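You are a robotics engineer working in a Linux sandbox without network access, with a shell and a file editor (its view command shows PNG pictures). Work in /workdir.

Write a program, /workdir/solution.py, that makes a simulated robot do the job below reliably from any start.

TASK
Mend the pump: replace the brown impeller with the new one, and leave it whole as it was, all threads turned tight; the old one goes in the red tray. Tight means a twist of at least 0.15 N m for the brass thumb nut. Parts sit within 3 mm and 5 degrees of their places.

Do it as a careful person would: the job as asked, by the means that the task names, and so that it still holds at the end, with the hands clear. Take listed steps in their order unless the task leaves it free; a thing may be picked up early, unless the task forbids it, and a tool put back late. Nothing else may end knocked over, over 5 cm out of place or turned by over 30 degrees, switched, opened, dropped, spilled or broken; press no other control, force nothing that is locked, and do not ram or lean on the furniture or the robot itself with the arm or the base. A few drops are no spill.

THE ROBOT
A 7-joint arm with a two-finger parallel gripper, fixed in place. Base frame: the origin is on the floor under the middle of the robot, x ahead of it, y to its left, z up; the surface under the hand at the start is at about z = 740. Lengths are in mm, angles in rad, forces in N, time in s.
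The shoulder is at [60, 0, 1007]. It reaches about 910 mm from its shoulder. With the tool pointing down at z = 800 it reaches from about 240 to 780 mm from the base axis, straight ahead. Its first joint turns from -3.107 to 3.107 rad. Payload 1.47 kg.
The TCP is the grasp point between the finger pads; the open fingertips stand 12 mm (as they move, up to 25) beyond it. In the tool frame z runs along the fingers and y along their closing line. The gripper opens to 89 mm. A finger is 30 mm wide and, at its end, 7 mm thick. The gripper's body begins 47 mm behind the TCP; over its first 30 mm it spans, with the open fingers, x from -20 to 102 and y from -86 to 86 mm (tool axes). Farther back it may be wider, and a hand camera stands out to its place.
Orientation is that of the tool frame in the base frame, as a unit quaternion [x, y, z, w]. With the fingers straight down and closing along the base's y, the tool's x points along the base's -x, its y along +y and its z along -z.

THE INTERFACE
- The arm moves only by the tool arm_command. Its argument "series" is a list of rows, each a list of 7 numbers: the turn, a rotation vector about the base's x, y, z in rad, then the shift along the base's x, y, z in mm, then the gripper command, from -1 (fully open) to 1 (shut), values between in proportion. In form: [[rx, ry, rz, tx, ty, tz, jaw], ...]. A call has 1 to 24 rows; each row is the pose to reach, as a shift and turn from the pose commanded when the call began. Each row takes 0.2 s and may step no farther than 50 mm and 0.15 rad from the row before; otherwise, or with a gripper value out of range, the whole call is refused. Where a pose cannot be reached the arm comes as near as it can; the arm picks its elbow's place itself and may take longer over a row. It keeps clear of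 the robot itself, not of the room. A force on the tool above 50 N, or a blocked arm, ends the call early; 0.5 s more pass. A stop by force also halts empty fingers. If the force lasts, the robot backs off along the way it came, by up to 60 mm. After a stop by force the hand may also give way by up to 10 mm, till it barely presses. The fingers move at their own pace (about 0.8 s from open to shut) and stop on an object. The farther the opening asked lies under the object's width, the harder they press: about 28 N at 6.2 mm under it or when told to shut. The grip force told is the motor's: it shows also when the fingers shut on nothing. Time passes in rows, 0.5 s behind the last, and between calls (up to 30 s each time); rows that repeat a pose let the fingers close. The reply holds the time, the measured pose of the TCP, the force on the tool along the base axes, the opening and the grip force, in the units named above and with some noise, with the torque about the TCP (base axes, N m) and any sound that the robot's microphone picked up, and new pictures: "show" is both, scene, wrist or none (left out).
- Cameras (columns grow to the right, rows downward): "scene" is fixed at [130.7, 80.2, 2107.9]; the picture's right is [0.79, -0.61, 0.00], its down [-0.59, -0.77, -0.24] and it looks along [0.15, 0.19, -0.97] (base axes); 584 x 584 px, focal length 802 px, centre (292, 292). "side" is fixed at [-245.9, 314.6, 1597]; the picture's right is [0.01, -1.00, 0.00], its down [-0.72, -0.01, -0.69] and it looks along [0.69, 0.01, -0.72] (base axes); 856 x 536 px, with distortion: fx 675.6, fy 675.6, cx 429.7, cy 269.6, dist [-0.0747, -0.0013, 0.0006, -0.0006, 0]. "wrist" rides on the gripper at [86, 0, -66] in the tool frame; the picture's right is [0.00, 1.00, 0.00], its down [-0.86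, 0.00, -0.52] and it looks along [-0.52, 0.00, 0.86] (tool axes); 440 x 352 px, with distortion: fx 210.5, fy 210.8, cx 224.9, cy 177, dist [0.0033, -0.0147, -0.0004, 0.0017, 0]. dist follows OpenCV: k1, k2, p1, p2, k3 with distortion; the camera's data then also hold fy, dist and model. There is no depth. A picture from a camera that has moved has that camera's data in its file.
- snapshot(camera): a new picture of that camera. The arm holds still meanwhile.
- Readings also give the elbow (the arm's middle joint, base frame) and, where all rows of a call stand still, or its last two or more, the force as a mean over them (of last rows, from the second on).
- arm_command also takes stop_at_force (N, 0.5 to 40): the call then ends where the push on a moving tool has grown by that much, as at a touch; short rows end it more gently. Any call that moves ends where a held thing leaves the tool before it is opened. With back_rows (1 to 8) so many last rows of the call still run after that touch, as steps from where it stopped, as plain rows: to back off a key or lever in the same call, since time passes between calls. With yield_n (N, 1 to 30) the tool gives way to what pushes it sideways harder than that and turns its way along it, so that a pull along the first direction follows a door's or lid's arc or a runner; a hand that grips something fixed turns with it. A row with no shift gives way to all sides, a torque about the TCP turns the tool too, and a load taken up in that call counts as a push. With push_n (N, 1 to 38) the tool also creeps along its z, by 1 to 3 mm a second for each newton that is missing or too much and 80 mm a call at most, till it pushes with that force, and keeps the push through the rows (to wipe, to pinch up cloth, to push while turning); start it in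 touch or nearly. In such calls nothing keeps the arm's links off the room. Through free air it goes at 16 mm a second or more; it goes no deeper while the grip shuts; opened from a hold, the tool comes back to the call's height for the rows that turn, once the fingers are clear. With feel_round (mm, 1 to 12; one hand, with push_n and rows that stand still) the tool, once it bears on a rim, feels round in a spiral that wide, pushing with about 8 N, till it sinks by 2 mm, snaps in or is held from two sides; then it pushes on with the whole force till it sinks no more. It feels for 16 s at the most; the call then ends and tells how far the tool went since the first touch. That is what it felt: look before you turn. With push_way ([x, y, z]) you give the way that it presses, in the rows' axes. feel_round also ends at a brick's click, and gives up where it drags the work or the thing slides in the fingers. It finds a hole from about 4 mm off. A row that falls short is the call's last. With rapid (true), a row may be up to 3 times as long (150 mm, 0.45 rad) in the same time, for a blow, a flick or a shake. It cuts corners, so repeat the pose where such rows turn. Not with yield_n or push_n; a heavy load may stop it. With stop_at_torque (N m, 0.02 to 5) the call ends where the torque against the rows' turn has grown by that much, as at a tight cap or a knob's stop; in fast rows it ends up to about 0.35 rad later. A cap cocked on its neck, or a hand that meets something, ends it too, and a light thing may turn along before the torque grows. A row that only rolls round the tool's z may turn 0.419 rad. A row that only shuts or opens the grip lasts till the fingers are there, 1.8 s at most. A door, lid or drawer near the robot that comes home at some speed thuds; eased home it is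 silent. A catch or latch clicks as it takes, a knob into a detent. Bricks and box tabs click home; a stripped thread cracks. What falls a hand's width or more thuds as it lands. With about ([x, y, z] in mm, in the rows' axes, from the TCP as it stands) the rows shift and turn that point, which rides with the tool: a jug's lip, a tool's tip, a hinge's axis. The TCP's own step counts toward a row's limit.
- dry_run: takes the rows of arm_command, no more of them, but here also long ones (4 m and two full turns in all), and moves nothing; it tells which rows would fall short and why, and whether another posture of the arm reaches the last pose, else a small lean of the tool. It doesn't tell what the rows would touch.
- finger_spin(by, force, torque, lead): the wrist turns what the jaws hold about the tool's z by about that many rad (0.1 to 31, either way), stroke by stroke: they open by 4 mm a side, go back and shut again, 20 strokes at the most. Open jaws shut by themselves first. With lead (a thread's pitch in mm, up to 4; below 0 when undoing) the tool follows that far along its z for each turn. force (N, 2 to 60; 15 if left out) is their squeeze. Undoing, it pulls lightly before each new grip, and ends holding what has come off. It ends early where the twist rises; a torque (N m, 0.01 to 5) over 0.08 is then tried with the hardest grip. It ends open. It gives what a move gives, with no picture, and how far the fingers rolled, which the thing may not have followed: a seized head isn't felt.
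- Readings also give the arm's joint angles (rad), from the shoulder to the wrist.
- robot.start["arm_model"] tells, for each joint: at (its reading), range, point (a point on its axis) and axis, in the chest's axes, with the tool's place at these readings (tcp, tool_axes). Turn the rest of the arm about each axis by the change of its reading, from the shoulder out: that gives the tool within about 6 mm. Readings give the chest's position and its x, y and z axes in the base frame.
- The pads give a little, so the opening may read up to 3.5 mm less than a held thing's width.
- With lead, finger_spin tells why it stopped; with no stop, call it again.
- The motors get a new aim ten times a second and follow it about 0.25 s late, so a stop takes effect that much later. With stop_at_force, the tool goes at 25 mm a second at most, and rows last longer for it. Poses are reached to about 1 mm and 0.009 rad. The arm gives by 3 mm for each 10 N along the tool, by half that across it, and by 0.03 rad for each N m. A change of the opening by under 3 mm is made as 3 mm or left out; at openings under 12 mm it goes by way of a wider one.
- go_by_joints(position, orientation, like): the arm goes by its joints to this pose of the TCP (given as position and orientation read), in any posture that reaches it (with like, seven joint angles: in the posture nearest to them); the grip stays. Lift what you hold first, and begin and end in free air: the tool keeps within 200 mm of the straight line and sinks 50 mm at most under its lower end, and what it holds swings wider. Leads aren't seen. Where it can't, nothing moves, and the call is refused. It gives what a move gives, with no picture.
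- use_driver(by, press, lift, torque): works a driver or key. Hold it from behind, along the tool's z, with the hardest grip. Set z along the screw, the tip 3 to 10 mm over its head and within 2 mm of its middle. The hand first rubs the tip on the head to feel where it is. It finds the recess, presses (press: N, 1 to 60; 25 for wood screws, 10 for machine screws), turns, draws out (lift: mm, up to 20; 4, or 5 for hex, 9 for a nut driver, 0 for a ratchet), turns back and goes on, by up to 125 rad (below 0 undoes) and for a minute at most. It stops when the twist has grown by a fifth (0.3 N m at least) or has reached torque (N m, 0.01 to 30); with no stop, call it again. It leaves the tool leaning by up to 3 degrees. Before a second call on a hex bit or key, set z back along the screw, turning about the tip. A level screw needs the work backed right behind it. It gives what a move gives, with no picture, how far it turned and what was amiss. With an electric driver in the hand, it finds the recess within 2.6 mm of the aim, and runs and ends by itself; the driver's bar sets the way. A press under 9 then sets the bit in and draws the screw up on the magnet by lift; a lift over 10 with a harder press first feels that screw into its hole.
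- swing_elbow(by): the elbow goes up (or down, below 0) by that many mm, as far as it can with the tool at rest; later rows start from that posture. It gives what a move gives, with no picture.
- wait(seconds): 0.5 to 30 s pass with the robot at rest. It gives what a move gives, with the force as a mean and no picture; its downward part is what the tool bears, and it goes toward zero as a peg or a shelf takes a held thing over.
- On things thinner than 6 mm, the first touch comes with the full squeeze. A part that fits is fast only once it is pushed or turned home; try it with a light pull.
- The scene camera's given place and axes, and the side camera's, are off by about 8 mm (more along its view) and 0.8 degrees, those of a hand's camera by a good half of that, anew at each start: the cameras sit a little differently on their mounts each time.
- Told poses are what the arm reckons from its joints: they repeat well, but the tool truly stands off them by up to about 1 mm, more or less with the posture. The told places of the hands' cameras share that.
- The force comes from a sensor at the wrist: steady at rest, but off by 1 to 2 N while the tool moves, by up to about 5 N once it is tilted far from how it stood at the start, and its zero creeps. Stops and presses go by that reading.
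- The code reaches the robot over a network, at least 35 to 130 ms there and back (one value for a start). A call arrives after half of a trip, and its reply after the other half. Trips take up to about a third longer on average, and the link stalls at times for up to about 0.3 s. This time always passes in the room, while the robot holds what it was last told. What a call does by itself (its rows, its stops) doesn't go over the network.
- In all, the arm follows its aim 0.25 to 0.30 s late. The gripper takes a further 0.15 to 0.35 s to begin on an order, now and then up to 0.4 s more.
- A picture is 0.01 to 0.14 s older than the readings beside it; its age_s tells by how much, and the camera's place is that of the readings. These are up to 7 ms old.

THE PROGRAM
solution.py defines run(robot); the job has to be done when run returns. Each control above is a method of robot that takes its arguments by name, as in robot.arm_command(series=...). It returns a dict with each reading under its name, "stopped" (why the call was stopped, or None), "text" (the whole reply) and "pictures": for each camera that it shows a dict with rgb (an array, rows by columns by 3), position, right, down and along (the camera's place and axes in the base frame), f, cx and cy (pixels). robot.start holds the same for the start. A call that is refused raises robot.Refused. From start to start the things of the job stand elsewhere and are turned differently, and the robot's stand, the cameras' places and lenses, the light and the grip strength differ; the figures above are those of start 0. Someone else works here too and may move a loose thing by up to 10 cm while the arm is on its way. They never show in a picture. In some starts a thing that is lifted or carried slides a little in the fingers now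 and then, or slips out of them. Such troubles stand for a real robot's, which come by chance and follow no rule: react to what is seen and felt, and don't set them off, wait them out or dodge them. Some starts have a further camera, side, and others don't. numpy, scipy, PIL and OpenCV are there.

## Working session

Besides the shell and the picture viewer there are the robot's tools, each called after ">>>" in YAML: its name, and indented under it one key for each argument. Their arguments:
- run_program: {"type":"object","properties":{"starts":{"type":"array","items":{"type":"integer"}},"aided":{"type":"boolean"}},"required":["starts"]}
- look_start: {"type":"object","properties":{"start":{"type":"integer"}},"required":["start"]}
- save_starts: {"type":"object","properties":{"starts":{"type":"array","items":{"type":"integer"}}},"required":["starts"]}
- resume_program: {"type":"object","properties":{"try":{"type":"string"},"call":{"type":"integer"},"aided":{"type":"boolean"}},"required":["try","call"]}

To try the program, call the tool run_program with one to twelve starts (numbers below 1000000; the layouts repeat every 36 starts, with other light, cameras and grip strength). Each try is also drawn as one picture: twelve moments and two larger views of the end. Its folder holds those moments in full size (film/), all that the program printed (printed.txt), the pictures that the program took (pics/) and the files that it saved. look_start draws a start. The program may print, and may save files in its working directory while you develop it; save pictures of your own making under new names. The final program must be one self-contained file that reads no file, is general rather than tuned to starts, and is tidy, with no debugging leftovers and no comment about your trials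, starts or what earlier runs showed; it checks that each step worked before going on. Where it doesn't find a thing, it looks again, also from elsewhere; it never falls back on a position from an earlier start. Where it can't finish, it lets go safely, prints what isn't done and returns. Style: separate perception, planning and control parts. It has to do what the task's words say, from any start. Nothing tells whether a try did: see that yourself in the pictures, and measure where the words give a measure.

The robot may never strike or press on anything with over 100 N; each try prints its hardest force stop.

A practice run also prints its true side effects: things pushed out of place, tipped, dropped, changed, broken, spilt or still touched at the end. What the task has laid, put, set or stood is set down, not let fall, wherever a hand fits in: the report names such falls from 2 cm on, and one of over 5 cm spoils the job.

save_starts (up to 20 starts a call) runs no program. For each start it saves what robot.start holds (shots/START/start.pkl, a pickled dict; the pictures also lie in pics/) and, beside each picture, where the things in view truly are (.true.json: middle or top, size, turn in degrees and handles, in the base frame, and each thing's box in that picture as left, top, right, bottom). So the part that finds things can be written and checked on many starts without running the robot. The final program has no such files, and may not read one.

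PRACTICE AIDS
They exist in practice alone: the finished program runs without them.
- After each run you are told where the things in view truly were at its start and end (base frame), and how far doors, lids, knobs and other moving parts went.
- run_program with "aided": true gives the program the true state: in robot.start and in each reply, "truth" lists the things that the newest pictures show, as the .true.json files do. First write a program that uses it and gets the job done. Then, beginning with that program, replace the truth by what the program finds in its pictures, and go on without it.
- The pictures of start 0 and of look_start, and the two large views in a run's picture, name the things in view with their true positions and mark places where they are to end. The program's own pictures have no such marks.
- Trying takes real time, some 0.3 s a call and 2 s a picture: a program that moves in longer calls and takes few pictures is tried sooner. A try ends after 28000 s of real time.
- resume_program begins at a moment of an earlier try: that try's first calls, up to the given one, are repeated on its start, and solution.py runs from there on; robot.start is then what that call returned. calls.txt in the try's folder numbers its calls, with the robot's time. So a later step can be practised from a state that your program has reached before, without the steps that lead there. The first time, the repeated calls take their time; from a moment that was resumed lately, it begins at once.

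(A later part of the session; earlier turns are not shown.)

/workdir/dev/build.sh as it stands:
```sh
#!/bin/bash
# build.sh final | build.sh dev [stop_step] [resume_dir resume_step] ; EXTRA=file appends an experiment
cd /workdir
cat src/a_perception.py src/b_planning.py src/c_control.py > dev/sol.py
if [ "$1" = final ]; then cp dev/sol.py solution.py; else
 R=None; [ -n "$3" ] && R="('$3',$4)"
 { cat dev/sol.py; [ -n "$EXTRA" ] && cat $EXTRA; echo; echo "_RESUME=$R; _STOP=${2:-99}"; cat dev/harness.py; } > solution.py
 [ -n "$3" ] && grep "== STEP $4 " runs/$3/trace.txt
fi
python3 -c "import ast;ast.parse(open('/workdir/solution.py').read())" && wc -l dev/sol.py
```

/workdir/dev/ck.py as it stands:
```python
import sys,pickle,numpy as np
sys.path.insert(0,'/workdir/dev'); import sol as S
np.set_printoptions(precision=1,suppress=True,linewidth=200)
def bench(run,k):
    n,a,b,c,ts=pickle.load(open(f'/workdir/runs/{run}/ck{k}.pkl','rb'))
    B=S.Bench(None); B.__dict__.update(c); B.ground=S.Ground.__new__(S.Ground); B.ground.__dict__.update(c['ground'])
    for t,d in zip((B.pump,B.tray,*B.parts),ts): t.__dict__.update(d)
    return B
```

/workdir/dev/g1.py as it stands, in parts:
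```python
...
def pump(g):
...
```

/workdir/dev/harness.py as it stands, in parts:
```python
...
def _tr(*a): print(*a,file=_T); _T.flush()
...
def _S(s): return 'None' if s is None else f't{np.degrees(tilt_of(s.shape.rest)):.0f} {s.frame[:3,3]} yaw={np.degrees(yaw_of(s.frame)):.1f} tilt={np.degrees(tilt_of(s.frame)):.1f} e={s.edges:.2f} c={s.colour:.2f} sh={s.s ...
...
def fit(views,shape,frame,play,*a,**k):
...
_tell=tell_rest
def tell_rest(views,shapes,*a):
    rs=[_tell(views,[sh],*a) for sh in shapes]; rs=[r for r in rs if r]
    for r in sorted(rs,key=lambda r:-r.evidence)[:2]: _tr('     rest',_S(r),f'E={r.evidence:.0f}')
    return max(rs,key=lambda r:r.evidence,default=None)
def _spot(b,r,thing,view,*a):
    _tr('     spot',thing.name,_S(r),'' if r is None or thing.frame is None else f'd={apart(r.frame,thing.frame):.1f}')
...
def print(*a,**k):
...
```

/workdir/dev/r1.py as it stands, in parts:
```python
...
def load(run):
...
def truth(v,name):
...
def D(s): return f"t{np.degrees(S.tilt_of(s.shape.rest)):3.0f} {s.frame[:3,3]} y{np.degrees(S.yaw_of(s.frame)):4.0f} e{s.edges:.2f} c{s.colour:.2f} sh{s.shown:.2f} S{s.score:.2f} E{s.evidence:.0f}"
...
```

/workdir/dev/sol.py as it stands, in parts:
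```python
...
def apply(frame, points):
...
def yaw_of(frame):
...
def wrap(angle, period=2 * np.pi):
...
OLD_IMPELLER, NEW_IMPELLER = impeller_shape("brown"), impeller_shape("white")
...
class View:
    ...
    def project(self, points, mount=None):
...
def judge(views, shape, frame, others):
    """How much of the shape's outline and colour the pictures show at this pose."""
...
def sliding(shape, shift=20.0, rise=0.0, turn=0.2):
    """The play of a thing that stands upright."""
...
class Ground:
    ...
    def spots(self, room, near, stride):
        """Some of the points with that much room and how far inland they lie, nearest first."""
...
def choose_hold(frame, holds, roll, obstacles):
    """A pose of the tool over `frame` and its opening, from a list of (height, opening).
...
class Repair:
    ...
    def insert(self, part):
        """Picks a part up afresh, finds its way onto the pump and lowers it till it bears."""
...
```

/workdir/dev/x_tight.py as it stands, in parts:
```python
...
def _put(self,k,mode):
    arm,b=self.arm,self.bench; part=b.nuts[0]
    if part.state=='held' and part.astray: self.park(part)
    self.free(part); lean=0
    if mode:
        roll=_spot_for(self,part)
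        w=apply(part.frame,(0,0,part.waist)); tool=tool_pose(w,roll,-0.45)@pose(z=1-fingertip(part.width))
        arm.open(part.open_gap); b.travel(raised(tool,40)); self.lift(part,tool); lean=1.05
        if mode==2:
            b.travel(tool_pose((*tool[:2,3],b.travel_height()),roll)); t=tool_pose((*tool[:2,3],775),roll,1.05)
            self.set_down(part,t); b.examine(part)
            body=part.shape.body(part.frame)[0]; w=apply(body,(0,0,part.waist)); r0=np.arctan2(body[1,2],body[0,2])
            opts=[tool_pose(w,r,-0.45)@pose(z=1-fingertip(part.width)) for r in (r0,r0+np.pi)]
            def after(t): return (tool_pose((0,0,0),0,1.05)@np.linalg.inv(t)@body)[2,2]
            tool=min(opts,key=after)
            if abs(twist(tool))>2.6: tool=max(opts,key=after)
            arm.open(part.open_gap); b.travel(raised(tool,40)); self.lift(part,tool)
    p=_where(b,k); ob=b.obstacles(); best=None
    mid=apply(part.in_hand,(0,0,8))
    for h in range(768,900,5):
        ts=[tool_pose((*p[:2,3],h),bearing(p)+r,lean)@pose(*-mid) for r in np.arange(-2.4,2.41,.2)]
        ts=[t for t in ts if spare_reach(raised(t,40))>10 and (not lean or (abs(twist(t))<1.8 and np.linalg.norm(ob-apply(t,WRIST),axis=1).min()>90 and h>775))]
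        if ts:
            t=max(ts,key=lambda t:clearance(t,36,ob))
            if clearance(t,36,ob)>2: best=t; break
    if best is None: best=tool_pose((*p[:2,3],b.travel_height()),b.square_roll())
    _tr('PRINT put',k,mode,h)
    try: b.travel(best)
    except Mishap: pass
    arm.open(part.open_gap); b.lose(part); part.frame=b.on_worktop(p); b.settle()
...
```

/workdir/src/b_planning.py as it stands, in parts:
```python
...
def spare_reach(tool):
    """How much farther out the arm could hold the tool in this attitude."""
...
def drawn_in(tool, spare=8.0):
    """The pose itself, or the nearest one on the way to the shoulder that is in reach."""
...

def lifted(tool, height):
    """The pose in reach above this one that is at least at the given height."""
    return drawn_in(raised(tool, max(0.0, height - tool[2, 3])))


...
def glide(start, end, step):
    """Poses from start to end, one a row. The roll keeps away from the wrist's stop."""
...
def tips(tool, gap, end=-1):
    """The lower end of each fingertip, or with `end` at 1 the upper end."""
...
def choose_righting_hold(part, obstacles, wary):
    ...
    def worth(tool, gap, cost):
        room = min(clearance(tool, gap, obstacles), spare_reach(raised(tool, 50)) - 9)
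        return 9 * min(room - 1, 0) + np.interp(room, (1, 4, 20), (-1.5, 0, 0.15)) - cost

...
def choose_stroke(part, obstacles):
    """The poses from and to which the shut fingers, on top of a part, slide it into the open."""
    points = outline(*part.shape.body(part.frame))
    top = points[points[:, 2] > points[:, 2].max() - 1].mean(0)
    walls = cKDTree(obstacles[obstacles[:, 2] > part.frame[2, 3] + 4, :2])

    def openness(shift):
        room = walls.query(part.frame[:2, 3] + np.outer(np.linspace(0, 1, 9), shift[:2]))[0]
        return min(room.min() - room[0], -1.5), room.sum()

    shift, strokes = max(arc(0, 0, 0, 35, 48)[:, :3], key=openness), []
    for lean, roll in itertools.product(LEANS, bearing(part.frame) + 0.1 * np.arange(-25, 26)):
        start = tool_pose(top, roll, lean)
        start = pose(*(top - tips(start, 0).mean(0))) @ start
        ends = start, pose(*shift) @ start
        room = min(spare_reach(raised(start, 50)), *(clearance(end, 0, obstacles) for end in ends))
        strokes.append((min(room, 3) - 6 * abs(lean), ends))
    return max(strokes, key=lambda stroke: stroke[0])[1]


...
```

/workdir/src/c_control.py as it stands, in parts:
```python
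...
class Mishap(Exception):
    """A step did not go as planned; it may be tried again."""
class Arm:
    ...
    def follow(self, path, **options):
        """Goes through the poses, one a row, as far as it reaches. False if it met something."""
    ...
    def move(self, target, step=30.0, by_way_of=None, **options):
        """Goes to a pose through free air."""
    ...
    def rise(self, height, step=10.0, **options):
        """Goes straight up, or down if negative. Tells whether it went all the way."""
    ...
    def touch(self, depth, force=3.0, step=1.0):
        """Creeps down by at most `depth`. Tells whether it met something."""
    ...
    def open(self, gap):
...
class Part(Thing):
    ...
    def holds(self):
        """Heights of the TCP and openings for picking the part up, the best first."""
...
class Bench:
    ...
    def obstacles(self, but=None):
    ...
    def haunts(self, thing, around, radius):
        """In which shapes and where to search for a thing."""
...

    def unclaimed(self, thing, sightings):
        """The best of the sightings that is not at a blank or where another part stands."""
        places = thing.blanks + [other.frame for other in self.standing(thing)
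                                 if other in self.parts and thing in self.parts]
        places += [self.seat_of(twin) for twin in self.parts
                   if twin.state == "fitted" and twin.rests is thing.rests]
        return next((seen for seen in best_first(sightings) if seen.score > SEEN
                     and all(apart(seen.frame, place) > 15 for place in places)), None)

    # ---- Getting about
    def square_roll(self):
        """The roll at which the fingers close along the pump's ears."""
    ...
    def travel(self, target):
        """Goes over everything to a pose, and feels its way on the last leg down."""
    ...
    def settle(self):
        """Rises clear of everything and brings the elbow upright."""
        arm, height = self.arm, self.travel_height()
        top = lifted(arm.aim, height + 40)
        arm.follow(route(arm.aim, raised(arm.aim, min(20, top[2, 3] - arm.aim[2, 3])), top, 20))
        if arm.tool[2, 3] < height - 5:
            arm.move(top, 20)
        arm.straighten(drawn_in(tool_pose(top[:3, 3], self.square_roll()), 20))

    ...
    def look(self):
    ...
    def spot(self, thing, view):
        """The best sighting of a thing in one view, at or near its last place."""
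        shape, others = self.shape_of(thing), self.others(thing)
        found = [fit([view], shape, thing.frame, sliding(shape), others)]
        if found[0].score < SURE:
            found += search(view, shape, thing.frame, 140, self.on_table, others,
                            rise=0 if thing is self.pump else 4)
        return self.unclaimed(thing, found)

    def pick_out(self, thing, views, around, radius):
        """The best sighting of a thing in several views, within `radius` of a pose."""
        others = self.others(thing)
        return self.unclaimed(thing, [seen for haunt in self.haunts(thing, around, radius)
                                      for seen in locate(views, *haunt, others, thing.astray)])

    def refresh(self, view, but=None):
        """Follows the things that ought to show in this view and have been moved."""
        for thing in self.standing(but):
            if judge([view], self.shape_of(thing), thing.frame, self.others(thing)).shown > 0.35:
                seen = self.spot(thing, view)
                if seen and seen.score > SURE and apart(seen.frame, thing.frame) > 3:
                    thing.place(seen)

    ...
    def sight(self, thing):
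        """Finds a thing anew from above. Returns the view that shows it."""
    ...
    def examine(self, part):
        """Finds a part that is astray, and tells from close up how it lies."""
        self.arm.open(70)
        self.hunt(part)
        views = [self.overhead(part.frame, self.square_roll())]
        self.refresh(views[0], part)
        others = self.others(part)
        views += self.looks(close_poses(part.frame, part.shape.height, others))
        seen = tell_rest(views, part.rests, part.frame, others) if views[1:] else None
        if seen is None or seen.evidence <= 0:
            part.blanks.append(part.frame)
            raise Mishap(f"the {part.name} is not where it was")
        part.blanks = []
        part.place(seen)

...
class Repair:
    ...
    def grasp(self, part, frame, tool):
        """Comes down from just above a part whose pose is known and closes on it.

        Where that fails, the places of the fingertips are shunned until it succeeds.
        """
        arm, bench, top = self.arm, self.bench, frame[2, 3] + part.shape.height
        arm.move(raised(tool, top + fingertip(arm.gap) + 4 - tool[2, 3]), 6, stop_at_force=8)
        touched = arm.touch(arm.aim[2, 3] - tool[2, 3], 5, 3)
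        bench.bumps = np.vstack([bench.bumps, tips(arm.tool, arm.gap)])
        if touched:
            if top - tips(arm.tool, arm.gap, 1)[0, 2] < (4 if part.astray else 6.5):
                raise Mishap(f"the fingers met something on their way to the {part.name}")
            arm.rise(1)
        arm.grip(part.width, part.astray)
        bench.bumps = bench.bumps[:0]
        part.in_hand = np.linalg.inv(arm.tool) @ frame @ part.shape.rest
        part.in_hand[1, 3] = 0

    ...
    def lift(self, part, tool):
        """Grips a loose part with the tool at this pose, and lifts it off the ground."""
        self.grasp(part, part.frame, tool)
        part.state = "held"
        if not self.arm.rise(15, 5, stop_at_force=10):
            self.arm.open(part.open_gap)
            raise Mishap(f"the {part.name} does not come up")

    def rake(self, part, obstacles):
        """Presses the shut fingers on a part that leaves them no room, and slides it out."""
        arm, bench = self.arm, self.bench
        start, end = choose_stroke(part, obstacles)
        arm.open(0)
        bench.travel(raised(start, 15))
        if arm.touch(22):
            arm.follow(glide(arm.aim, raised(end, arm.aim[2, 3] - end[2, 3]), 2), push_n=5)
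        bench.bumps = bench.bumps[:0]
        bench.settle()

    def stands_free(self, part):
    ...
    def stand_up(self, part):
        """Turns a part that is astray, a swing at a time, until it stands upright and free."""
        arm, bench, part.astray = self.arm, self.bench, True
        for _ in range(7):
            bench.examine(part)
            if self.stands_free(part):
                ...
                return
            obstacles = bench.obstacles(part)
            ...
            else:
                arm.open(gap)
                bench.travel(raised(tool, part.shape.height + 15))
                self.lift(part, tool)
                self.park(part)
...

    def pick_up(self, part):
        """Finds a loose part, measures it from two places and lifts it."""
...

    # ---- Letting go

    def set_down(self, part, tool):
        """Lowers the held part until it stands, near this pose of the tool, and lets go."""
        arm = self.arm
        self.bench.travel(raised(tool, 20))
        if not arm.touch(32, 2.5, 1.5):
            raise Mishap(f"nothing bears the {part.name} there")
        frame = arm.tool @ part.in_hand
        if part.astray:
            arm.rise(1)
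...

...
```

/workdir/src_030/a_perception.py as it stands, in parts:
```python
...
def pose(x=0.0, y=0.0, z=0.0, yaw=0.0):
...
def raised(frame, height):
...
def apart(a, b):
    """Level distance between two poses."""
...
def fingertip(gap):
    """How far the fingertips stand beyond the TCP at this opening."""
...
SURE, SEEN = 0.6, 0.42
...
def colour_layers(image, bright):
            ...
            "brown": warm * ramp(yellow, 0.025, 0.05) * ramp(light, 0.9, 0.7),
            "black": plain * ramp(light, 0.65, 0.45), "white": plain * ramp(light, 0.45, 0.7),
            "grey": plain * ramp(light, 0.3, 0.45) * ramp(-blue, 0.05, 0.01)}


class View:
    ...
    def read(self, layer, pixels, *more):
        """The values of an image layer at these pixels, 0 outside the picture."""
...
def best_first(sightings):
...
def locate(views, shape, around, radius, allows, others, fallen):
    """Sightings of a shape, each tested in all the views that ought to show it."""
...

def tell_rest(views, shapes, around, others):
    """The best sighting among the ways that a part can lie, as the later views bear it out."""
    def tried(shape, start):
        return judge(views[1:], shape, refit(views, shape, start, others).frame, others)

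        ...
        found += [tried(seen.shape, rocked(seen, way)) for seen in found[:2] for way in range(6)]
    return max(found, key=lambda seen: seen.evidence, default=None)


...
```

View /workdir/dev/v/a.png

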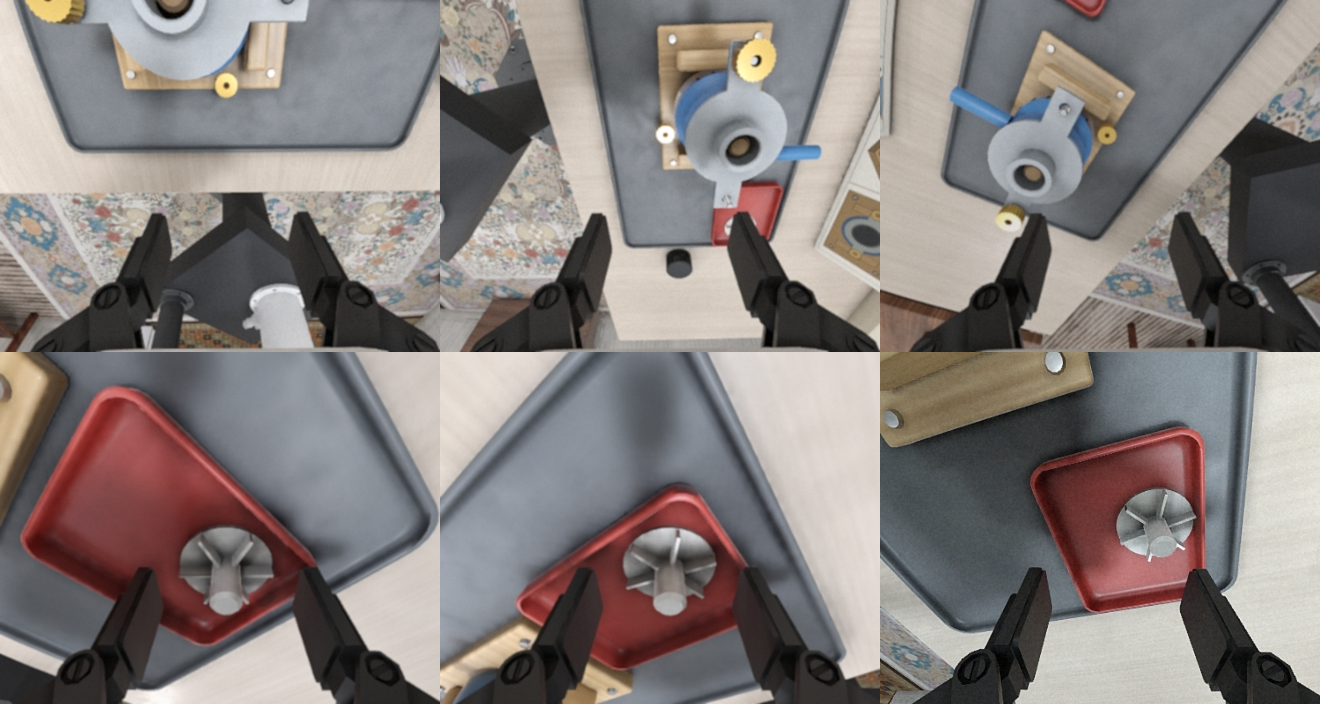

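```bash
cd /workdir; python3 - <<'E'
def sub(s,a,b,n=1):
    assert s.count(a)==n,(a,s.count(a)); return s.replace(a,b)
p='src/a_perception.py'; s=open(p).read()
s=sub(s,'''def tell_rest(views, shapes, around, others):
    """The best sighting among the ways that a part can lie, as the later views bear it out."""
''','''def tell_rest(views, shapes, around, others):
    """Sightings of a part in all the ways that it can lie, as the later views bear them out."""
''')
s=sub(s,"    return max(found, key=lambda seen: seen.evidence, default=None)\n","    return found\n")
open(p,'w').write(s)

p='src/b_planning.py'; s=open(p).read()
s=sub(s,'''def lifted(tool, height):
    """The pose in reach above this one that is at least at the given height."""
    return drawn_in(raised(tool, max(0.0, height - tool[2, 3])))
''','''def backed(tool, rise):
    """The pose that much higher, back along the fingers unless they lean very far."""
    return tool @ pose(z=rise / tool[2, 2]) if tool[2, 2] < -0.8 else raised(tool, rise)


def lifted(tool, height):
    """The pose in reach above this one that is at least at the given height."""
    return drawn_in(backed(tool, max(0.0, height - tool[2, 3])))
''')
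s=sub(s,"spare_reach(raised(tool, 50)) - 9)","spare_reach(backed(tool, 50)) - 9)")
s=sub(s,"spare_reach(raised(start, 50))","spare_reach(backed(start, 50))")
open(p,'w').write(s)

p='src/c_control.py'; s=open(p).read()
s=sub(s,'''    def unclaimed(self, thing, sightings):
        """The best of the sightings that is not at a blank or where another part stands."""
''','''    def shun(self, tool, gap):
        """Notes the places of the fingertips as ones where something may be in the way."""
        self.bumps = np.vstack([self.bumps, tips(tool, gap)])

    def possible(self, thing, sightings):
        """The sightings that are not in the worktop, at a blank or where another part stands."""
''')
s=sub(s,'''        return next((seen for seen in best_first(sightings) if seen.score > SEEN
                     and all(apart(seen.frame, place) > 15 for place in places)), None)
''','''        return [seen for seen in best_first(sightings)
                if seen.score > SEEN and seen.frame[2, 3] > self.pump.frame[2, 3] - 15
                and all(apart(seen.frame, place) > 15 for place in places)]
''')
s=sub(s,"        return self.unclaimed(thing, found)\n","        return next(iter(self.possible(thing, found)), None)\n")
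s=sub(s,'''        return self.unclaimed(thing, [seen for haunt in self.haunts(thing, around, radius)
                                      for seen in locate(views, *haunt, others, thing.astray)])
''','''        found = [seen for haunt in self.haunts(thing, around, radius)
                 for seen in locate(views, *haunt, others, thing.astray)]
        return next(iter(self.possible(thing, found)), None)
''')
s=sub(s,'''        seen = tell_rest(views, part.rests, part.frame, others) if views[1:] else None
''','''        found = tell_rest(views, part.rests, part.frame, others) if views[1:] else []
        seen = max(self.possible(part, found), key=lambda seen: seen.evidence, default=None)
''')
s=sub(s,"raised(arm.aim, min(20, top[2, 3] - arm.aim[2, 3])), top, 20))","backed(arm.aim, min(20, top[2, 3] - arm.aim[2, 3])), top, 20))")
s=sub(s,".shown > 0.35:",".shown > 0.3:")
s=sub(s,'''        arm.move(raised(tool, top + fingertip(arm.gap) + 4 - tool[2, 3]), 6, stop_at_force=8)
        touched = arm.touch(arm.aim[2, 3] - tool[2, 3], 5, 3)
        bench.bumps = np.vstack([bench.bumps, tips(arm.tool, arm.gap)])
''','''        arm.move(backed(tool, top + fingertip(arm.gap) + 4 - tool[2, 3]), 6, stop_at_force=8)
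        touched = not arm.follow(glide(arm.aim, tool, 3), stop_at_force=5)
        bench.shun(arm.tool, arm.gap)
''')
s=sub(s,'''        self.grasp(part, part.frame, tool)
        part.state = "held"
        if not self.arm.rise(15, 5, stop_at_force=10):
            self.arm.open(part.open_gap)
''','''        arm = self.arm
        self.grasp(part, part.frame, tool)
        part.state = "held"
        if not arm.follow(glide(arm.aim, backed(arm.aim, 15), 5), stop_at_force=10):
            arm.open(part.open_gap)
''')
s=sub(s,'''        bench.travel(raised(start, 15))
        if arm.touch(22):
''','''        bench.travel(backed(start, 15))
        if not arm.follow(glide(arm.aim, backed(start, -7), 1), stop_at_force=3):
''')
s=sub(s,'''                bench.travel(raised(tool, part.shape.height + 15))
''','''                bench.shun(tool, gap)
                bench.travel(backed(tool, part.shape.height + 15))
''')
a=s.index('    def pick_up(self, part):'); b=s.index('    # ---- Letting go')
print(s[a:b])
open(p,'w').write(s)
E
```

```text
    def pick_up(self, part):
        """Finds a loose part, measures it from two places and lifts it."""
        arm, bench = self.arm, self.bench
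        views = [] if part.astray else [bench.sight(part)]
        if part.astray or not self.stands_free(part):
            self.stand_up(part)
            views = [bench.sight(part)]
        roll = bench.square_roll()
        if part.shape.period:
            roll += wrap(yaw_of(part.frame) - yaw_of(bench.pump.frame), part.shape.period)
        tool, gap = choose_hold(part.frame, part.holds(), roll, bench.obstacles(part))
        hold = np.linalg.inv(pose(*part.frame[:3, 3])) @ tool
        arm.open(gap)
        bench.travel(raised(tool, part.shape.height + fingertip(gap) + 20 - hold[2, 3]))
        views.append(bench.look())
        others = bench.others(part)
        seen = fit(views, part.shape, part.frame, sliding(part.shape, rise=8), others,
                   (8, 5, 3, 2, 1.5))
        if judge(views[1:], part.shape, seen.frame, others).score < SEEN:
            raise Mishap(f"the {part.name} is not where it was")
        part.frame = seen.frame
        self.lift(part, pose(*part.frame[:3, 3]) @ hold)
```

```bash
cd /workdir; python3 - <<'E'
def sub(s,a,b,n=1):
    assert s.count(a)==n,(a,s.count(a)); return s.replace(a,b)
p='src/c_control.py'; s=open(p).read()
a=s.index('    def pick_up(self, part):'); b=s.index('    # ---- Letting go')
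s=s[:a]+'''    def take_aim(self, part, view):
        """Measures a part, seen in this view, from close above. Returns the pose to grip it."""
        bench, roll = self.bench, self.bench.square_roll()
        if part.shape.period:
            roll += wrap(yaw_of(part.frame) - yaw_of(bench.pump.frame), part.shape.period)
        tool, gap = choose_hold(part.frame, part.holds(), roll, bench.obstacles(part))
        hold = np.linalg.inv(pose(*part.frame[:3, 3])) @ tool
        self.arm.open(gap)
        bench.travel(raised(tool, part.shape.height + fingertip(gap) + 20 - hold[2, 3]))
        close, others = bench.look(), bench.others(part)
        seen = fit([view, close], part.shape, part.frame, sliding(part.shape, rise=8), others,
                   (8, 5, 3, 2, 1.5))
        if judge([close], part.shape, seen.frame, others).score < SEEN:
            raise Mishap(f"the {part.name} is not where it was")
        part.frame = seen.frame
        return pose(*part.frame[:3, 3]) @ hold

    def pick_up(self, part):
        """Finds a loose part, stands it up if need be and lifts it."""
        view = None if part.astray else self.bench.sight(part)
        if part.astray or not self.stands_free(part):
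            self.stand_up(part)
            view = self.bench.sight(part)
        try:
            self.lift(part, self.take_aim(part, view))
        except Mishap:
            part.astray = True
            raise

'''+s[b:]
open(p,'w').write(s)
p='dev/harness.py'; s=open(p).read()
s=sub(s,'''    rs=[_tell(views,[sh],*a) for sh in shapes]; rs=[r for r in rs if r]
    for r in sorted(rs,key=lambda r:-r.evidence)[:2]: _tr('     rest',_S(r),f'E={r.evidence:.0f}')
    return max(rs,key=lambda r:r.evidence,default=None)
''','''    rs=_tell(views,shapes,*a); done=[]
    for r in sorted(rs,key=lambda r:-r.evidence):
        if r.shape not in done and len(done)<2 and r.frame[2,3]>731: done.append(r.shape); _tr('     rest',_S(r),f'E={r.evidence:.0f}')
    return rs
''')
open(p,'w').write(s)
p='dev/x_tight.py'; s=open(p).read()
s=sub(s,"            self.set_down(part,t); b.examine(part)","            part.astray=True; self.set_down(part,t); b.examine(part)")
open(p,'w').write(s)
E
awk 'length>100{print FILENAME": "FNR}' src/*; grep -n "unclaimed" src/*
```

```text
(no output)
```

```bash
cd /workdir; EXTRA=dev/x_tight.py dev/build.sh dev; cat dev/r1.py; grep -n "PIC" runs/033_start9/trace.txt | awk '$1+0>0' | sed -n '20,34p' | cut -c1-90
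```

```text
1803 dev/sol.py
# r1.py : all rests tried on logged pictures
import sys,pickle,time,numpy as np,cv2
sys.path.insert(0,'dev'); import sol as S
np.set_printoptions(precision=1,suppress=True,linewidth=200)
R={'nut':S.NUT_RESTS,'strainer':S.STRAINER_RESTS,'new':S.NEW_RESTS,'brown':S.OLD_RESTS,'cover':[S.COVER]}
_c={}
def load(run):
    if run not in _c: _c.clear(); _c[run]=pickle.load(open(f'runs/{run}/log.pkl','rb'))
    return _c[run]
def view(run,call):
    L,F=load(run); n,w,o=min((l for l in L if 'wrist' in l[2]['pictures']),key=lambda l:abs(l[0]-call))
    T=S.pose(*o['position']); T[:3,:3]=S.Rotation.from_quat(o['orientation']).as_matrix()
    v=S.View(o['pictures']['wrist'],F[-1][4],[(T,S.finger_solids(o['finger_gap']))]); v.o=o; v.n=n; return v
def truth(v,name):
    xs=[x for x in v.o['truth'] if name in x['name'] and 'centre' in x]
    return min(xs,key=lambda x:np.linalg.norm(np.array(x['centre'])-v.o['position']))
def crop(v,seen,half=35):
    p=S.apply(seen.frame,(0,0,seen.shape.height/2)); px=v.project(p); r=half*v.focal[0]/((p-v.camera[:3,3])@v.camera[:3,2]); k=110/r
    M=np.array([[k,0,110-px[0]*k],[0,k,110-px[1]*k]]); im=cv2.warpAffine(np.asarray(v.o['pictures']['wrist']['rgb'])[...,::-1],M,(220,220),flags=cv2.INTER_CUBIC)
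    _,pix,nor=S.visible_edges(v,seen.shape,seen.frame,()); off,st=v.find_edges(pix,nor,2); hit=S.ramp(np.abs(off),1.5,.8)*S.ramp(st,1,4)
    for q,h in zip(pix,hit): cv2.circle(im,tuple(np.rint((q-px)*k+110).astype(int).tolist()),1,(0,255,0) if h>.5 else (0,0,255),-1)
    return im
def D(s): return f"t{np.degrees(S.tilt_of(s.shape.rest)):3.0f} {s.frame[:3,3]} y{np.degrees(S.yaw_of(s.frame)):4.0f} e{s.edges:.2f} c{s.colour:.2f} sh{s.shown:.2f} S{s.score:.2f} E{s.evidence:.0f}"
if __name__=='__main__':
    run,name=sys.argv[1:3]; V=[view(run,int(c)) for c in sys.argv[3].split(',')]; x=truth(V[0],name); print(x['centre'],x['yaw'],x.get('tilt'))
    g=S.pose(x['centre'][0]+10,x['centre'][1]-20,743); rows=[]
    for sh in R[name]:
        t=time.time(); f=S.search(V[0],sh,g,140,rise=4); 
        if not f: print('none'); continue
        ff=S.best_first(S.fit(V,sh,a.frame,S.sliding(sh,rise=4),(),(8,5,3,2,1.5)) for a in f)
        print(D(f[0]),'|',D(ff[0]),f'{time.time()-t:.1f}s'); rows.append(np.vstack([crop(v,ff[0],20 if name=='nut' else 38) for v in V]))
    cv2.imwrite('dev/v/a.png',np.hstack(rows))
95:69 looks.look.picture PIC 19
98:71 looks.look.picture PIC 20
100:73 looks.look.picture PIC 21
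105:75 overhead.look.picture PIC 22
110:79 looks.look.picture PIC 23
114:83 looks.look.picture PIC 24
123:89 looks.look.picture PIC 25
125:91 looks.look.picture PIC 26
127:93 looks.look.picture PIC 27
132:95 looks.look.picture PIC 28
134:97 looks.look.picture PIC 29
136:99 looks.look.picture PIC 30
138:101 looks.look.picture PIC 31
140:103 looks.look.picture PIC 32
142:105 looks.look.picture PIC 33
```

```bash
cd /workdir; cat > dev/q1.py <<'E'
import sys; sys.path.insert(0,'/workdir/dev')
from r1 import *
from ck import bench
for run in ('033_start9','033_start30','033_start5','033_start3'):
    B=bench(run,3); L,F=load(run); n0=pickle.load(open(f'runs/{run}/ck3.pkl','rb'))[0]
    calls=[l[0] for l in L if l[0]>n0][:6]; V=[view(run,c) for c in calls]; p=B.new
    others=B.others(p); found=[s for h in B.haunts(p,p.frame,200) for s in S.locate(V[:3],*h,others,True)]
    print(run,truth(V[4],'new')['centre']); [print('  hunt',D(s)) for s in S.best_first(found)[:3]]
    ok=B.possible(p,found)
    if ok:
        f=B.possible(p,S.tell_rest(V[3:],p.rests,ok[0].frame,others)); print('  ->',D(ok[0]),'\n  tell',D(max(f,key=lambda s:s.evidence)) if f else None)
E
python3 dev/q1.py
```

```text
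033_start9 [449.0, 460.0, 765.0]
  hunt t180 [450.1 461.1 722.5] y -60 e0.84 c1.00 sh0.94 S0.84 E50
  hunt t  0 [450.1 461.1 749.9] y -59 e0.81 c1.00 sh0.90 S0.81 E73
  hunt t131 [453.4 461.6 744. ] y -41 e0.44 c0.97 sh0.82 S0.44 E-22
  -> t  0 [450.1 461.1 749.9] y -59 e0.81 c1.00 sh0.90 S0.81 E73 
  tell t  0 [449.9 460.5 750.1] y -60 e0.88 c0.49 sh0.88 S0.61 E11
033_start30 [572.0, 537.0, 765.0]
  hunt t180 [573.1 537.3 721.5] y -39 e0.84 c1.00 sh1.00 S0.84 E36
  hunt t  0 [572.9 537.5 747.6] y  -5 e0.82 c1.00 sh0.98 S0.82 E56
  hunt t131 [585.3 534.1 723.2] y -16 e0.67 c0.96 sh0.40 S0.65 E7
  -> t  0 [572.9 537.5 747.6] y  -5 e0.82 c1.00 sh0.98 S0.82 E56 
  tell t  0 [572.6 537.2 749.6] y  -5 e0.90 c0.79 sh0.84 S0.78 E42
033_start5 [513.0, 361.0, 765.0]
  hunt t180 [512.3 361.3 721.6] y -73 e0.88 c1.00 sh1.03 S0.88 E42
  hunt t131 [503.5 370.  728.1] y 137 e0.64 c0.90 sh0.52 S0.61 E5
  hunt t131 [507.8 372.6 727.6] y 111 e0.62 c0.95 sh0.51 S0.60 E4
  -> t  0 [513.1 359.9 740.7] y -87 e0.74 c1.00 sh0.58 S0.55 E12 
  tell t  0 [512.1 361.1 749.4] y -87 e0.90 c0.85 sh0.89 S0.82 E50
033_start3 [552.0, 401.0, 765.0]
  hunt t180 [551.7 399.7 721.6] y -72 e0.88 c1.00 sh1.03 S0.88 E42
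  hunt t  0 [551.6 400.  749. ] y -82 e0.84 c1.00 sh0.98 S0.84 E60
  hunt t131 [554.5 398.3 746. ] y -53 e0.49 c0.91 sh0.94 S0.47 E-13
  -> t  0 [551.6 400.  749. ] y -82 e0.84 c1.00 sh0.98 S0.84 E60 
  tell t  0 [551.7 400.  749.6] y -82 e0.94 c0.76 sh0.88 S0.80 E47
```

```bash
cd /workdir; cat > dev/q2.py <<'E'
import sys; sys.path.insert(0,'/workdir/dev')
from r1 import *
for run,calls,fr in (('033_start9',(79,83),S.pose(449.9,460.5,750)),('033_start30',(80,84),S.pose(572.6,537.2,749.6)),('033_start3',(77,81),S.pose(551.7,400,749.6))):
    for c in calls:
        v=view(run,c); im=cv2.GaussianBlur(np.asarray(v.o['pictures']['wrist']['rgb'],np.float32),(0,0),1.2); br=np.percentile(im.mean(2),90)
        px=np.rint(v.project(S.apply(fr,S.NEW_IMPELLER.spots[0][1]))).astype(int); r,g,b=im[px[:,1],px[:,0]].T; t=r+g+b+15
        np.set_printoptions(precision=2); print(run,c,'light',(r+g+b)/3/br,'\n   blue',(b-r)/t)
E
python3 dev/q2.py
```

```text
033_start9 79 light [0.54 0.6  0.66 0.47 0.33 0.51 0.72 0.47 0.63 0.81 0.82 0.81] 
   blue [-0.   -0.   -0.   -0.01 -0.03 -0.01 -0.01 -0.03 -0.   -0.    0.   -0.  ]
033_start9 83 light [0.83 0.39 0.54 0.74 0.62 0.56 0.39 0.28 0.72 0.82 0.83 0.82] 
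   blue [ 0.   -0.03 -0.   -0.01 -0.03 -0.03 -0.01 -0.04  0.    0.   -0.   -0.  ]
033_start30 80 light [0.99 0.95 0.85 0.65 0.47 1.04 0.99 0.61 1.01 1.06 0.98 1.01] 
   blue [ 0.02  0.02  0.02  0.01 -0.01  0.02  0.01  0.01  0.02  0.01  0.01  0.02]
033_start30 84 light [0.74 0.53 0.68 0.68 0.66 0.58 0.83 0.79 0.79 0.8  0.81 0.81] 
   blue [0.01 0.01 0.01 0.   0.01 0.01 0.02 0.01 0.01 0.01 0.01 0.02]
033_start3 77 light [0.56 0.7  0.64 0.71 0.78 0.66 0.84 0.55 0.36 0.84 0.85 0.85] 
   blue [-0.01 -0.01 -0.01 -0.01 -0.01 -0.01 -0.   -0.01 -0.02 -0.   -0.   -0.  ]
033_start3 81 light [0.76 0.75 0.32 0.71 0.89 0.43 0.72 0.71 0.72 0.9  0.91 0.88] 
   blue [ 0.   -0.   -0.03 -0.01  0.   -0.02 -0.01  0.   -0.   -0.   -0.    0.  ]
```

```bash
cd /workdir; sed -i 's/"white": plain \* ramp(light, 0.45, 0.7)/"white": plain * ramp(light, 0.35, 0.6)/' src/a_perception.py; EXTRA=dev/x_tight.py dev/build.sh dev
```

```text
1803 dev/sol.py
```

>>> run_program:
  starts: [3,5,9,11,17,20,30,34]
  aided: true

```text
start 3: the program ran to its end; ended at 1667 s after 603 calls; force stops 0; side effects: none; picture: runs/034_start3/film.png
truly, at the start (base frame, mm): grey pump cover middle [357.0, 499.0, 878.0], turned -45.0 degrees; new impeller middle [384.0, 327.0, 761.0], turned -46.0 degrees; brass thumb nut middle [317.0, 538.0, 878.0], turned -45.0 degrees; brass thumb nut middle [397.0, 459.0, 878.0], turned -45.0 degrees; black strainer middle [357.0, 499.0, 887.0], turned -45.0 degrees; pump scrap top [527.0, 414.0, 750.0], turned -45.0 degrees
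truly, at the end (base frame, mm): grey pump cover middle [357.0, 498.0, 878.0], turned -45.0 degrees; new impeller middle [514.0, 448.0, 765.0], turned -6.0 degrees; brass thumb nut middle [317.0, 538.0, 878.0], turned -45.0 degrees; brass thumb nut middle [621.0, 135.0, 747.0], turned 153.0 degrees; black strainer middle [629.0, 251.0, 756.0], turned 45.0 degrees; brown impeller middle [357.0, 498.0, 866.0], turned -45.0 degrees; pump scrap top [522.0, 412.0, 750.0], turned -44.0 degrees; red tray middle [522.0, 412.0, 755.0], turned -44.0 degrees

start 5: the program ran to its end; ended at 1712 s after 650 calls; force stops 0; side effects: none; picture: runs/034_start5/film.png
truly, at the start (base frame, mm): grey pump cover middle [322.0, 463.0, 878.0], turned -45.0 degrees; new impeller middle [390.0, 263.0, 761.0], turned 144.0 degrees; brass thumb nut middle [282.0, 503.0, 878.0], turned -45.0 degrees; brass thumb nut middle [361.0, 424.0, 878.0], turned -45.0 degrees; black strainer middle [322.0, 463.0, 887.0], turned -45.0 degrees; pump scrap top [491.0, 378.0, 750.0], turned -45.0 degrees; blue cooler pump middle [328.0, 470.0, 814.0], turned -45.0 degrees; grey tray middle [350.0, 435.0, 747.0], turned -45.0 degrees; red tray middle [491.0, 378.0, 755.0], turned -45.0 degrees; pump leaflet middle [596.0, 641.0, 873.0], turned -43.0 degrees
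truly, at the end (base frame, mm): grey pump cover middle [321.0, 463.0, 878.0], turned -45.0 degrees; new impeller middle [664.0, 371.0, 755.0], turned 153.0 degrees; brass thumb nut middle [282.0, 503.0, 878.0], turned -45.0 degrees; brass thumb nut middle [568.0, 218.0, 747.0], turned 138.0 degrees; black strainer middle [500.0, 363.0, 766.0], turned -37.0 degrees; brown impeller middle [321.0, 463.0, 866.0], turned -45.0 degrees; pump scrap top [490.0, 379.0, 750.0], turned -45.0 degrees; red tray middle [490.0, 379.0, 755.0], turned -45.0 degrees; grey tray middle [350.0, 435.0, 747.0], turned -45.0 degrees; blue cooler pump middle [328.0, 470.0, 814.0], turned -45.0 degrees; pump leaflet middle [596.0, 641.0, 873.0], turned -43.0 degrees

start 9: the program ran to its end; ended at 2091 s after 814 calls; force stops 0; side effects: none; picture: runs/034_start9/film.png
truly, at the start (base frame, mm): grey pump cover middle [286.0, 569.0, 878.0], turned -45.0 degrees; new impeller middle [331.0, 375.0, 761.0], turned -138.0 degrees; brass thumb nut middle [247.0, 609.0, 878.0], turned -45.0 degrees; brass thumb nut middle [326.0, 530.0, 878.0], turned -45.0 degrees; black strainer middle [286.0, 569.0, 887.0], turned -45.0 degrees; pump scrap top [424.0, 472.0, 750.0], turned -45.0 degrees
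truly, at the end (base frame, mm): grey pump cover middle [299.0, 577.0, 878.0], turned -44.0 degrees; new impeller middle [571.0, 316.0, 755.0], turned 63.0 degrees; brass thumb nut middle [259.0, 616.0, 878.0], turned -44.0 degrees; brass thumb nut middle [262.0, 536.0, 769.0], turned -114.0 degrees; black strainer middle [557.0, 265.0, 756.0], turned 159.0 degrees; brown impeller middle [299.0, 577.0, 866.0], turned -44.0 degrees; pump scrap top [424.0, 472.0, 750.0], turned -44.0 degrees; blue cooler pump middle [306.0, 583.0, 814.0], turned -44.0 degrees; grey tray middle [315.0, 541.0, 747.0], turned -45.0 degrees; red tray middle [424.0, 472.0, 755.0], turned -44.0 degrees; pump leaflet middle [551.0, 766.0, 873.0], turned -46.0 degrees
While trying to i: the fingers closed to 3.6 mm, not on the part.
While trying to US: the hand met something on its way.
While trying to US: the part slipped out of the fingers.
While trying to U0: the fingers met something on their way to the thumb nut.
While trying to U2: the fingers met something on their way to the thumb nut.
While trying to U2: the fingers met something on their way to the thumb nut.
While trying to U2: the hand met something on its way.
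While trying to U2: the hand met something on its way.
While trying to U2: the fingers met something on their way to the thumb nut.
While trying to U2: the hand met something on its way.
While trying to U2: the fingers met something on their way to the thumb nut.
While trying to U2: the hand met something on its way.
While trying to U2: the thumb nut is not where it was.
While trying to U2: the thumb nut is not to be seen.
While trying to U2: the thumb nut is not where it was.
While trying to U2: the thumb nut is not to be seen.
While trying to U2: the hand met something on its way.
While trying to U2: the thumb nut is not where it was.
While trying to U2: the thumb nut is not to be seen.
While trying to U2: the thumb nut is not where it was.
Not done: U2

start 11: the program ran to its end; ended at 2223 s after 852 calls; force stops 1, the hardest at 50 N; side effects: none; picture: runs/034_start11/film.png
truly, at the start (base frame, mm): grey pump cover middle [216.0, 569.0, 878.0], turned -45.0 degrees; new impeller middle [107.0, 660.0, 761.0], turned -169.0 degrees; brass thumb nut middle [176.0, 609.0, 878.0], turned -45.0 degrees; brass thumb nut middle [255.0, 530.0, 878.0], turned -45.0 degrees; black strainer middle [216.0, 569.0, 887.0], turned -45.0 degrees; pump scrap top [385.0, 484.0, 750.0], turned -45.0 degrees; blue cooler pump middle [222.0, 576.0, 814.0], turned -45.0 degrees
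truly, at the end (base frame, mm): grey pump cover middle [216.0, 569.0, 878.0], turned -45.0 degrees; new impeller middle [197.0, 462.0, 761.0], turned 133.0 degrees; brass thumb nut middle [176.0, 609.0, 878.0], turned -45.0 degrees; brass thumb nut middle [401.0, 473.0, 757.0], turned 139.0 degrees; black strainer middle [533.0, 257.0, 756.0], turned -22.0 degrees; brown impeller middle [216.0, 569.0, 866.0], turned -45.0 degrees; pump scrap top [385.0, 484.0, 750.0], turned -45.0 degrees; red tray middle [385.0, 484.0, 755.0], turned -45.0 degrees; blue cooler pump middle [222.0, 575.0, 814.0], turned -45.0 degrees; grey tray middle [244.0, 541.0, 747.0], turned -45.0 degrees; pump leaflet middle [475.0, 732.0, 873.0], turned -46.0 degrees
While trying to US: the fingers closed to 55.3 mm, not on the part.
While trying to p0: the part slipped out of the fingers.
While trying to p0: the part slipped out of the fingers.
While trying to U0: the fingers met something on their way to the thumb nut.
While trying to U1: the fingers closed to 0.0 mm, not on the part.
While trying to U1: the thumb nut is not where it was.

start 17: the program ran to its end; ended at 7260 s after 2925 calls; force stops 0; side effects: none; picture: runs/034_start17/film.png
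truly, at the start (base frame, mm): grey pump cover middle [392.0, 534.0, 878.0], turned -45.0 degrees; new impeller middle [503.0, 365.0, 761.0], turned -25.0 degrees; brass thumb nut middle [353.0, 573.0, 878.0], turned -45.0 degrees; brass thumb nut middle [432.0, 494.0, 878.0], turned -45.0 degrees; black strainer middle [392.0, 534.0, 887.0], turned -45.0 degrees; pump scrap top [562.0, 449.0, 750.0], turned -45.0 degrees; blue cooler pump middle [399.0, 540.0, 814.0], turned -45.0 degrees; grey tray middle [421.0, 506.0, 747.0], turned -45.0 degrees
truly, at the end (base frame, mm): grey pump cover middle [401.0, 541.0, 878.0], turned -46.0 degrees; new impeller middle [631.0, 311.0, 755.0], turned 79.0 degrees; brass thumb nut middle [361.0, 581.0, 878.0], turned -46.0 degrees; brass thumb nut middle [341.0, 522.0, 769.0], turned 147.0 degrees; black strainer middle [672.0, 136.0, 756.0], turned -79.0 degrees; brown impeller middle [401.0, 541.0, 866.0], turned -46.0 degrees; pump scrap top [574.0, 470.0, 750.0], turned -46.0 degrees; red tray middle [574.0, 470.0, 755.0], turned -46.0 degrees
While trying to p0: the arm fell short of a pose.
While trying to U0: the fingers closed to 0.0 mm, not on the part.
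While trying to U1: the fingers met something on their way to the thumb nut.
While trying to U2: the thumb nut does not stand up.
While trying to U2: the thumb nut does not stand up.
While trying to U2: the thumb nut does not stand up.
While trying to U2: the thumb nut does not stand up.
While trying to U2: the thumb nut does not stand up.
While trying to U2: the thumb nut does not stand up.
While trying to U2: the thumb nut does not stand up.
While trying to U2: the thumb nut does not stand up.
While trying to U2: the thumb nut does not stand up.
While trying to U2: the thumb nut does not stand up.
While trying to U2: the thumb nut does not stand up.
While trying to U2: the thumb nut is not where it was.
While trying to U2: the thumb nut does not stand up.
While trying to U2: the thumb nut does not stand up.
While trying to U2: the thumb nut is not where it was.
While trying to U2: the thumb nut is not to be seen.
Not done: U2

start 20: the program ran to its end; ended at 2153 s after 882 calls; force stops 0; side effects: none; picture: runs/034_start20/film.png
truly, at the start (base frame, mm): grey pump cover middle [428.0, 569.0, 878.0], turned -45.0 degrees; new impeller middle [552.0, 389.0, 761.0], turned -156.0 degrees; brass thumb nut middle [388.0, 609.0, 878.0], turned -45.0 degrees; brass thumb nut middle [467.0, 530.0, 878.0], turned -45.0 degrees; black strainer middle [428.0, 569.0, 887.0], turned -45.0 degrees; pump scrap top [598.0, 484.0, 750.0], turned -45.0 degrees
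truly, at the end (base frame, mm): grey pump cover middle [428.0, 569.0, 878.0], turned -45.0 degrees; new impeller middle [648.0, 228.0, 755.0], turned -159.0 degrees; brass thumb nut middle [389.0, 608.0, 878.0], turned -45.0 degrees; brass thumb nut middle [829.0, 522.0, 752.0], turned -111.0 degrees; black strainer middle [482.0, 412.0, 762.0], turned -57.0 degrees; brown impeller middle [428.0, 569.0, 866.0], turned -45.0 degrees; pump scrap top [597.0, 484.0, 750.0], turned -45.0 degrees; red tray middle [597.0, 484.0, 755.0], turned -45.0 degrees
While trying to p0: the fingers closed to 10.8 mm, not on the part.
While trying to U0: the fingers met something on their way to the thumb nut.
While trying to U0: the part slipped out of the fingers.
While trying to p1: the part slipped out of the fingers.
While trying to p1: the part slipped out of the fingers.
While trying to p1: the part slipped out of the fingers.
While trying to p1: the thumb nut is not to be seen.
While trying to p1: the thumb nut is not to be seen.
While trying to p1: the thumb nut is not to be seen.
While trying to p1: the thumb nut is not to be seen.
While trying to p1: the thumb nut is not to be seen.
While trying to p1: the thumb nut is not to be seen.
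While trying to p1: the thumb nut is not to be seen.
While trying to p1: the thumb nut is not to be seen.
While trying to p1: the thumb nut is not to be seen.
While trying to p1: the thumb nut is not to be seen.
While trying to p1: the thumb nut is not to be seen.
While trying to p1: the thumb nut is not to be seen.
While trying to p1: the thumb nut is not to be seen.
Not done: p1; U1; p2; U2

start 30: the program ran to its end; ended at 2720 s after 1004 calls; force stops 0; side effects: none; picture: runs/034_start30/film.png
truly, at the start (base frame, mm): grey pump cover middle [392.0, 605.0, 878.0], turned -45.0 degrees; new impeller middle [257.0, 661.0, 761.0], turned 139.0 degrees; brass thumb nut middle [353.0, 644.0, 878.0], turned -45.0 degrees; brass thumb nut middle [432.0, 565.0, 878.0], turned -45.0 degrees; black strainer middle [392.0, 605.0, 887.0], turned -45.0 degrees; pump scrap top [562.0, 520.0, 750.0], turned -45.0 degrees; blue cooler pump middle [399.0, 611.0, 814.0], turned -45.0 degrees; grey tray middle [421.0, 576.0, 747.0], turned -45.0 degrees
truly, at the end (base frame, mm): grey pump cover middle [384.0, 587.0, 878.0], turned -45.0 degrees; new impeller middle [583.0, 508.0, 765.0], turned 49.0 degrees; brass thumb nut middle [344.0, 627.0, 878.0], turned -45.0 degrees; brass thumb nut middle [329.0, 494.0, 753.0], turned 140.0 degrees; black strainer middle [614.0, 308.0, 756.0], turned 120.0 degrees; brown impeller middle [384.0, 587.0, 866.0], turned -45.0 degrees; pump scrap top [562.0, 520.0, 750.0], turned -45.0 degrees; blue cooler pump middle [390.0, 593.0, 814.0], turned -45.0 degrees; grey tray middle [421.0, 576.0, 747.0], turned -45.0 degrees; red tray middle [562.0, 520.0, 755.0], turned -45.0 degrees
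While trying to i: the part slipped out of the fingers.
While trying to i: the new impeller is not where it was.
While trying to US: the hand met something on its way.
While trying to US: the part slipped out of the fingers.
While trying to U1: the fingers met something on their way to the thumb nut.
While trying to U1: the part slipped out of the fingers.
While trying to U1: the part slipped out of the fingers.
While trying to U1: the fingers closed to 0.0 mm, not on the part.
While trying to p2: the part slipped out of the fingers.
While trying to p2: the part slipped out of the fingers.

start 34: the program ran to its end; ended at 1757 s after 660 calls; force stops 0; side effects: none; picture: runs/034_start34/film.png
truly, at the start (base frame, mm): grey pump cover middle [286.0, 499.0, 878.0], turned -45.0 degrees; new impeller middle [376.0, 355.0, 761.0], turned 115.0 degrees; brass thumb nut middle [247.0, 538.0, 878.0], turned -45.0 degrees; brass thumb nut middle [326.0, 459.0, 878.0], turned -45.0 degrees; black strainer middle [286.0, 499.0, 887.0], turned -45.0 degrees; pump scrap top [456.0, 414.0, 750.0], turned -45.0 degrees; red tray middle [456.0, 414.0, 755.0], turned -45.0 degrees
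truly, at the end (base frame, mm): grey pump cover middle [287.0, 498.0, 878.0], turned -45.0 degrees; new impeller middle [490.0, 398.0, 765.0], turned 80.0 degrees; brass thumb nut middle [247.0, 537.0, 878.0], turned -45.0 degrees; brass thumb nut middle [520.0, 159.0, 747.0], turned 35.0 degrees; black strainer middle [542.0, 266.0, 756.0], turned -143.0 degrees; brown impeller middle [287.0, 498.0, 866.0], turned -45.0 degrees; pump scrap top [457.0, 414.0, 750.0], turned -45.0 degrees; red tray middle [457.0, 414.0, 755.0], turned -45.0 degrees; grey tray middle [315.0, 470.0, 747.0], turned -45.0 degrees
While trying to U0: the fingers met something on their way to the thumb nut.
```

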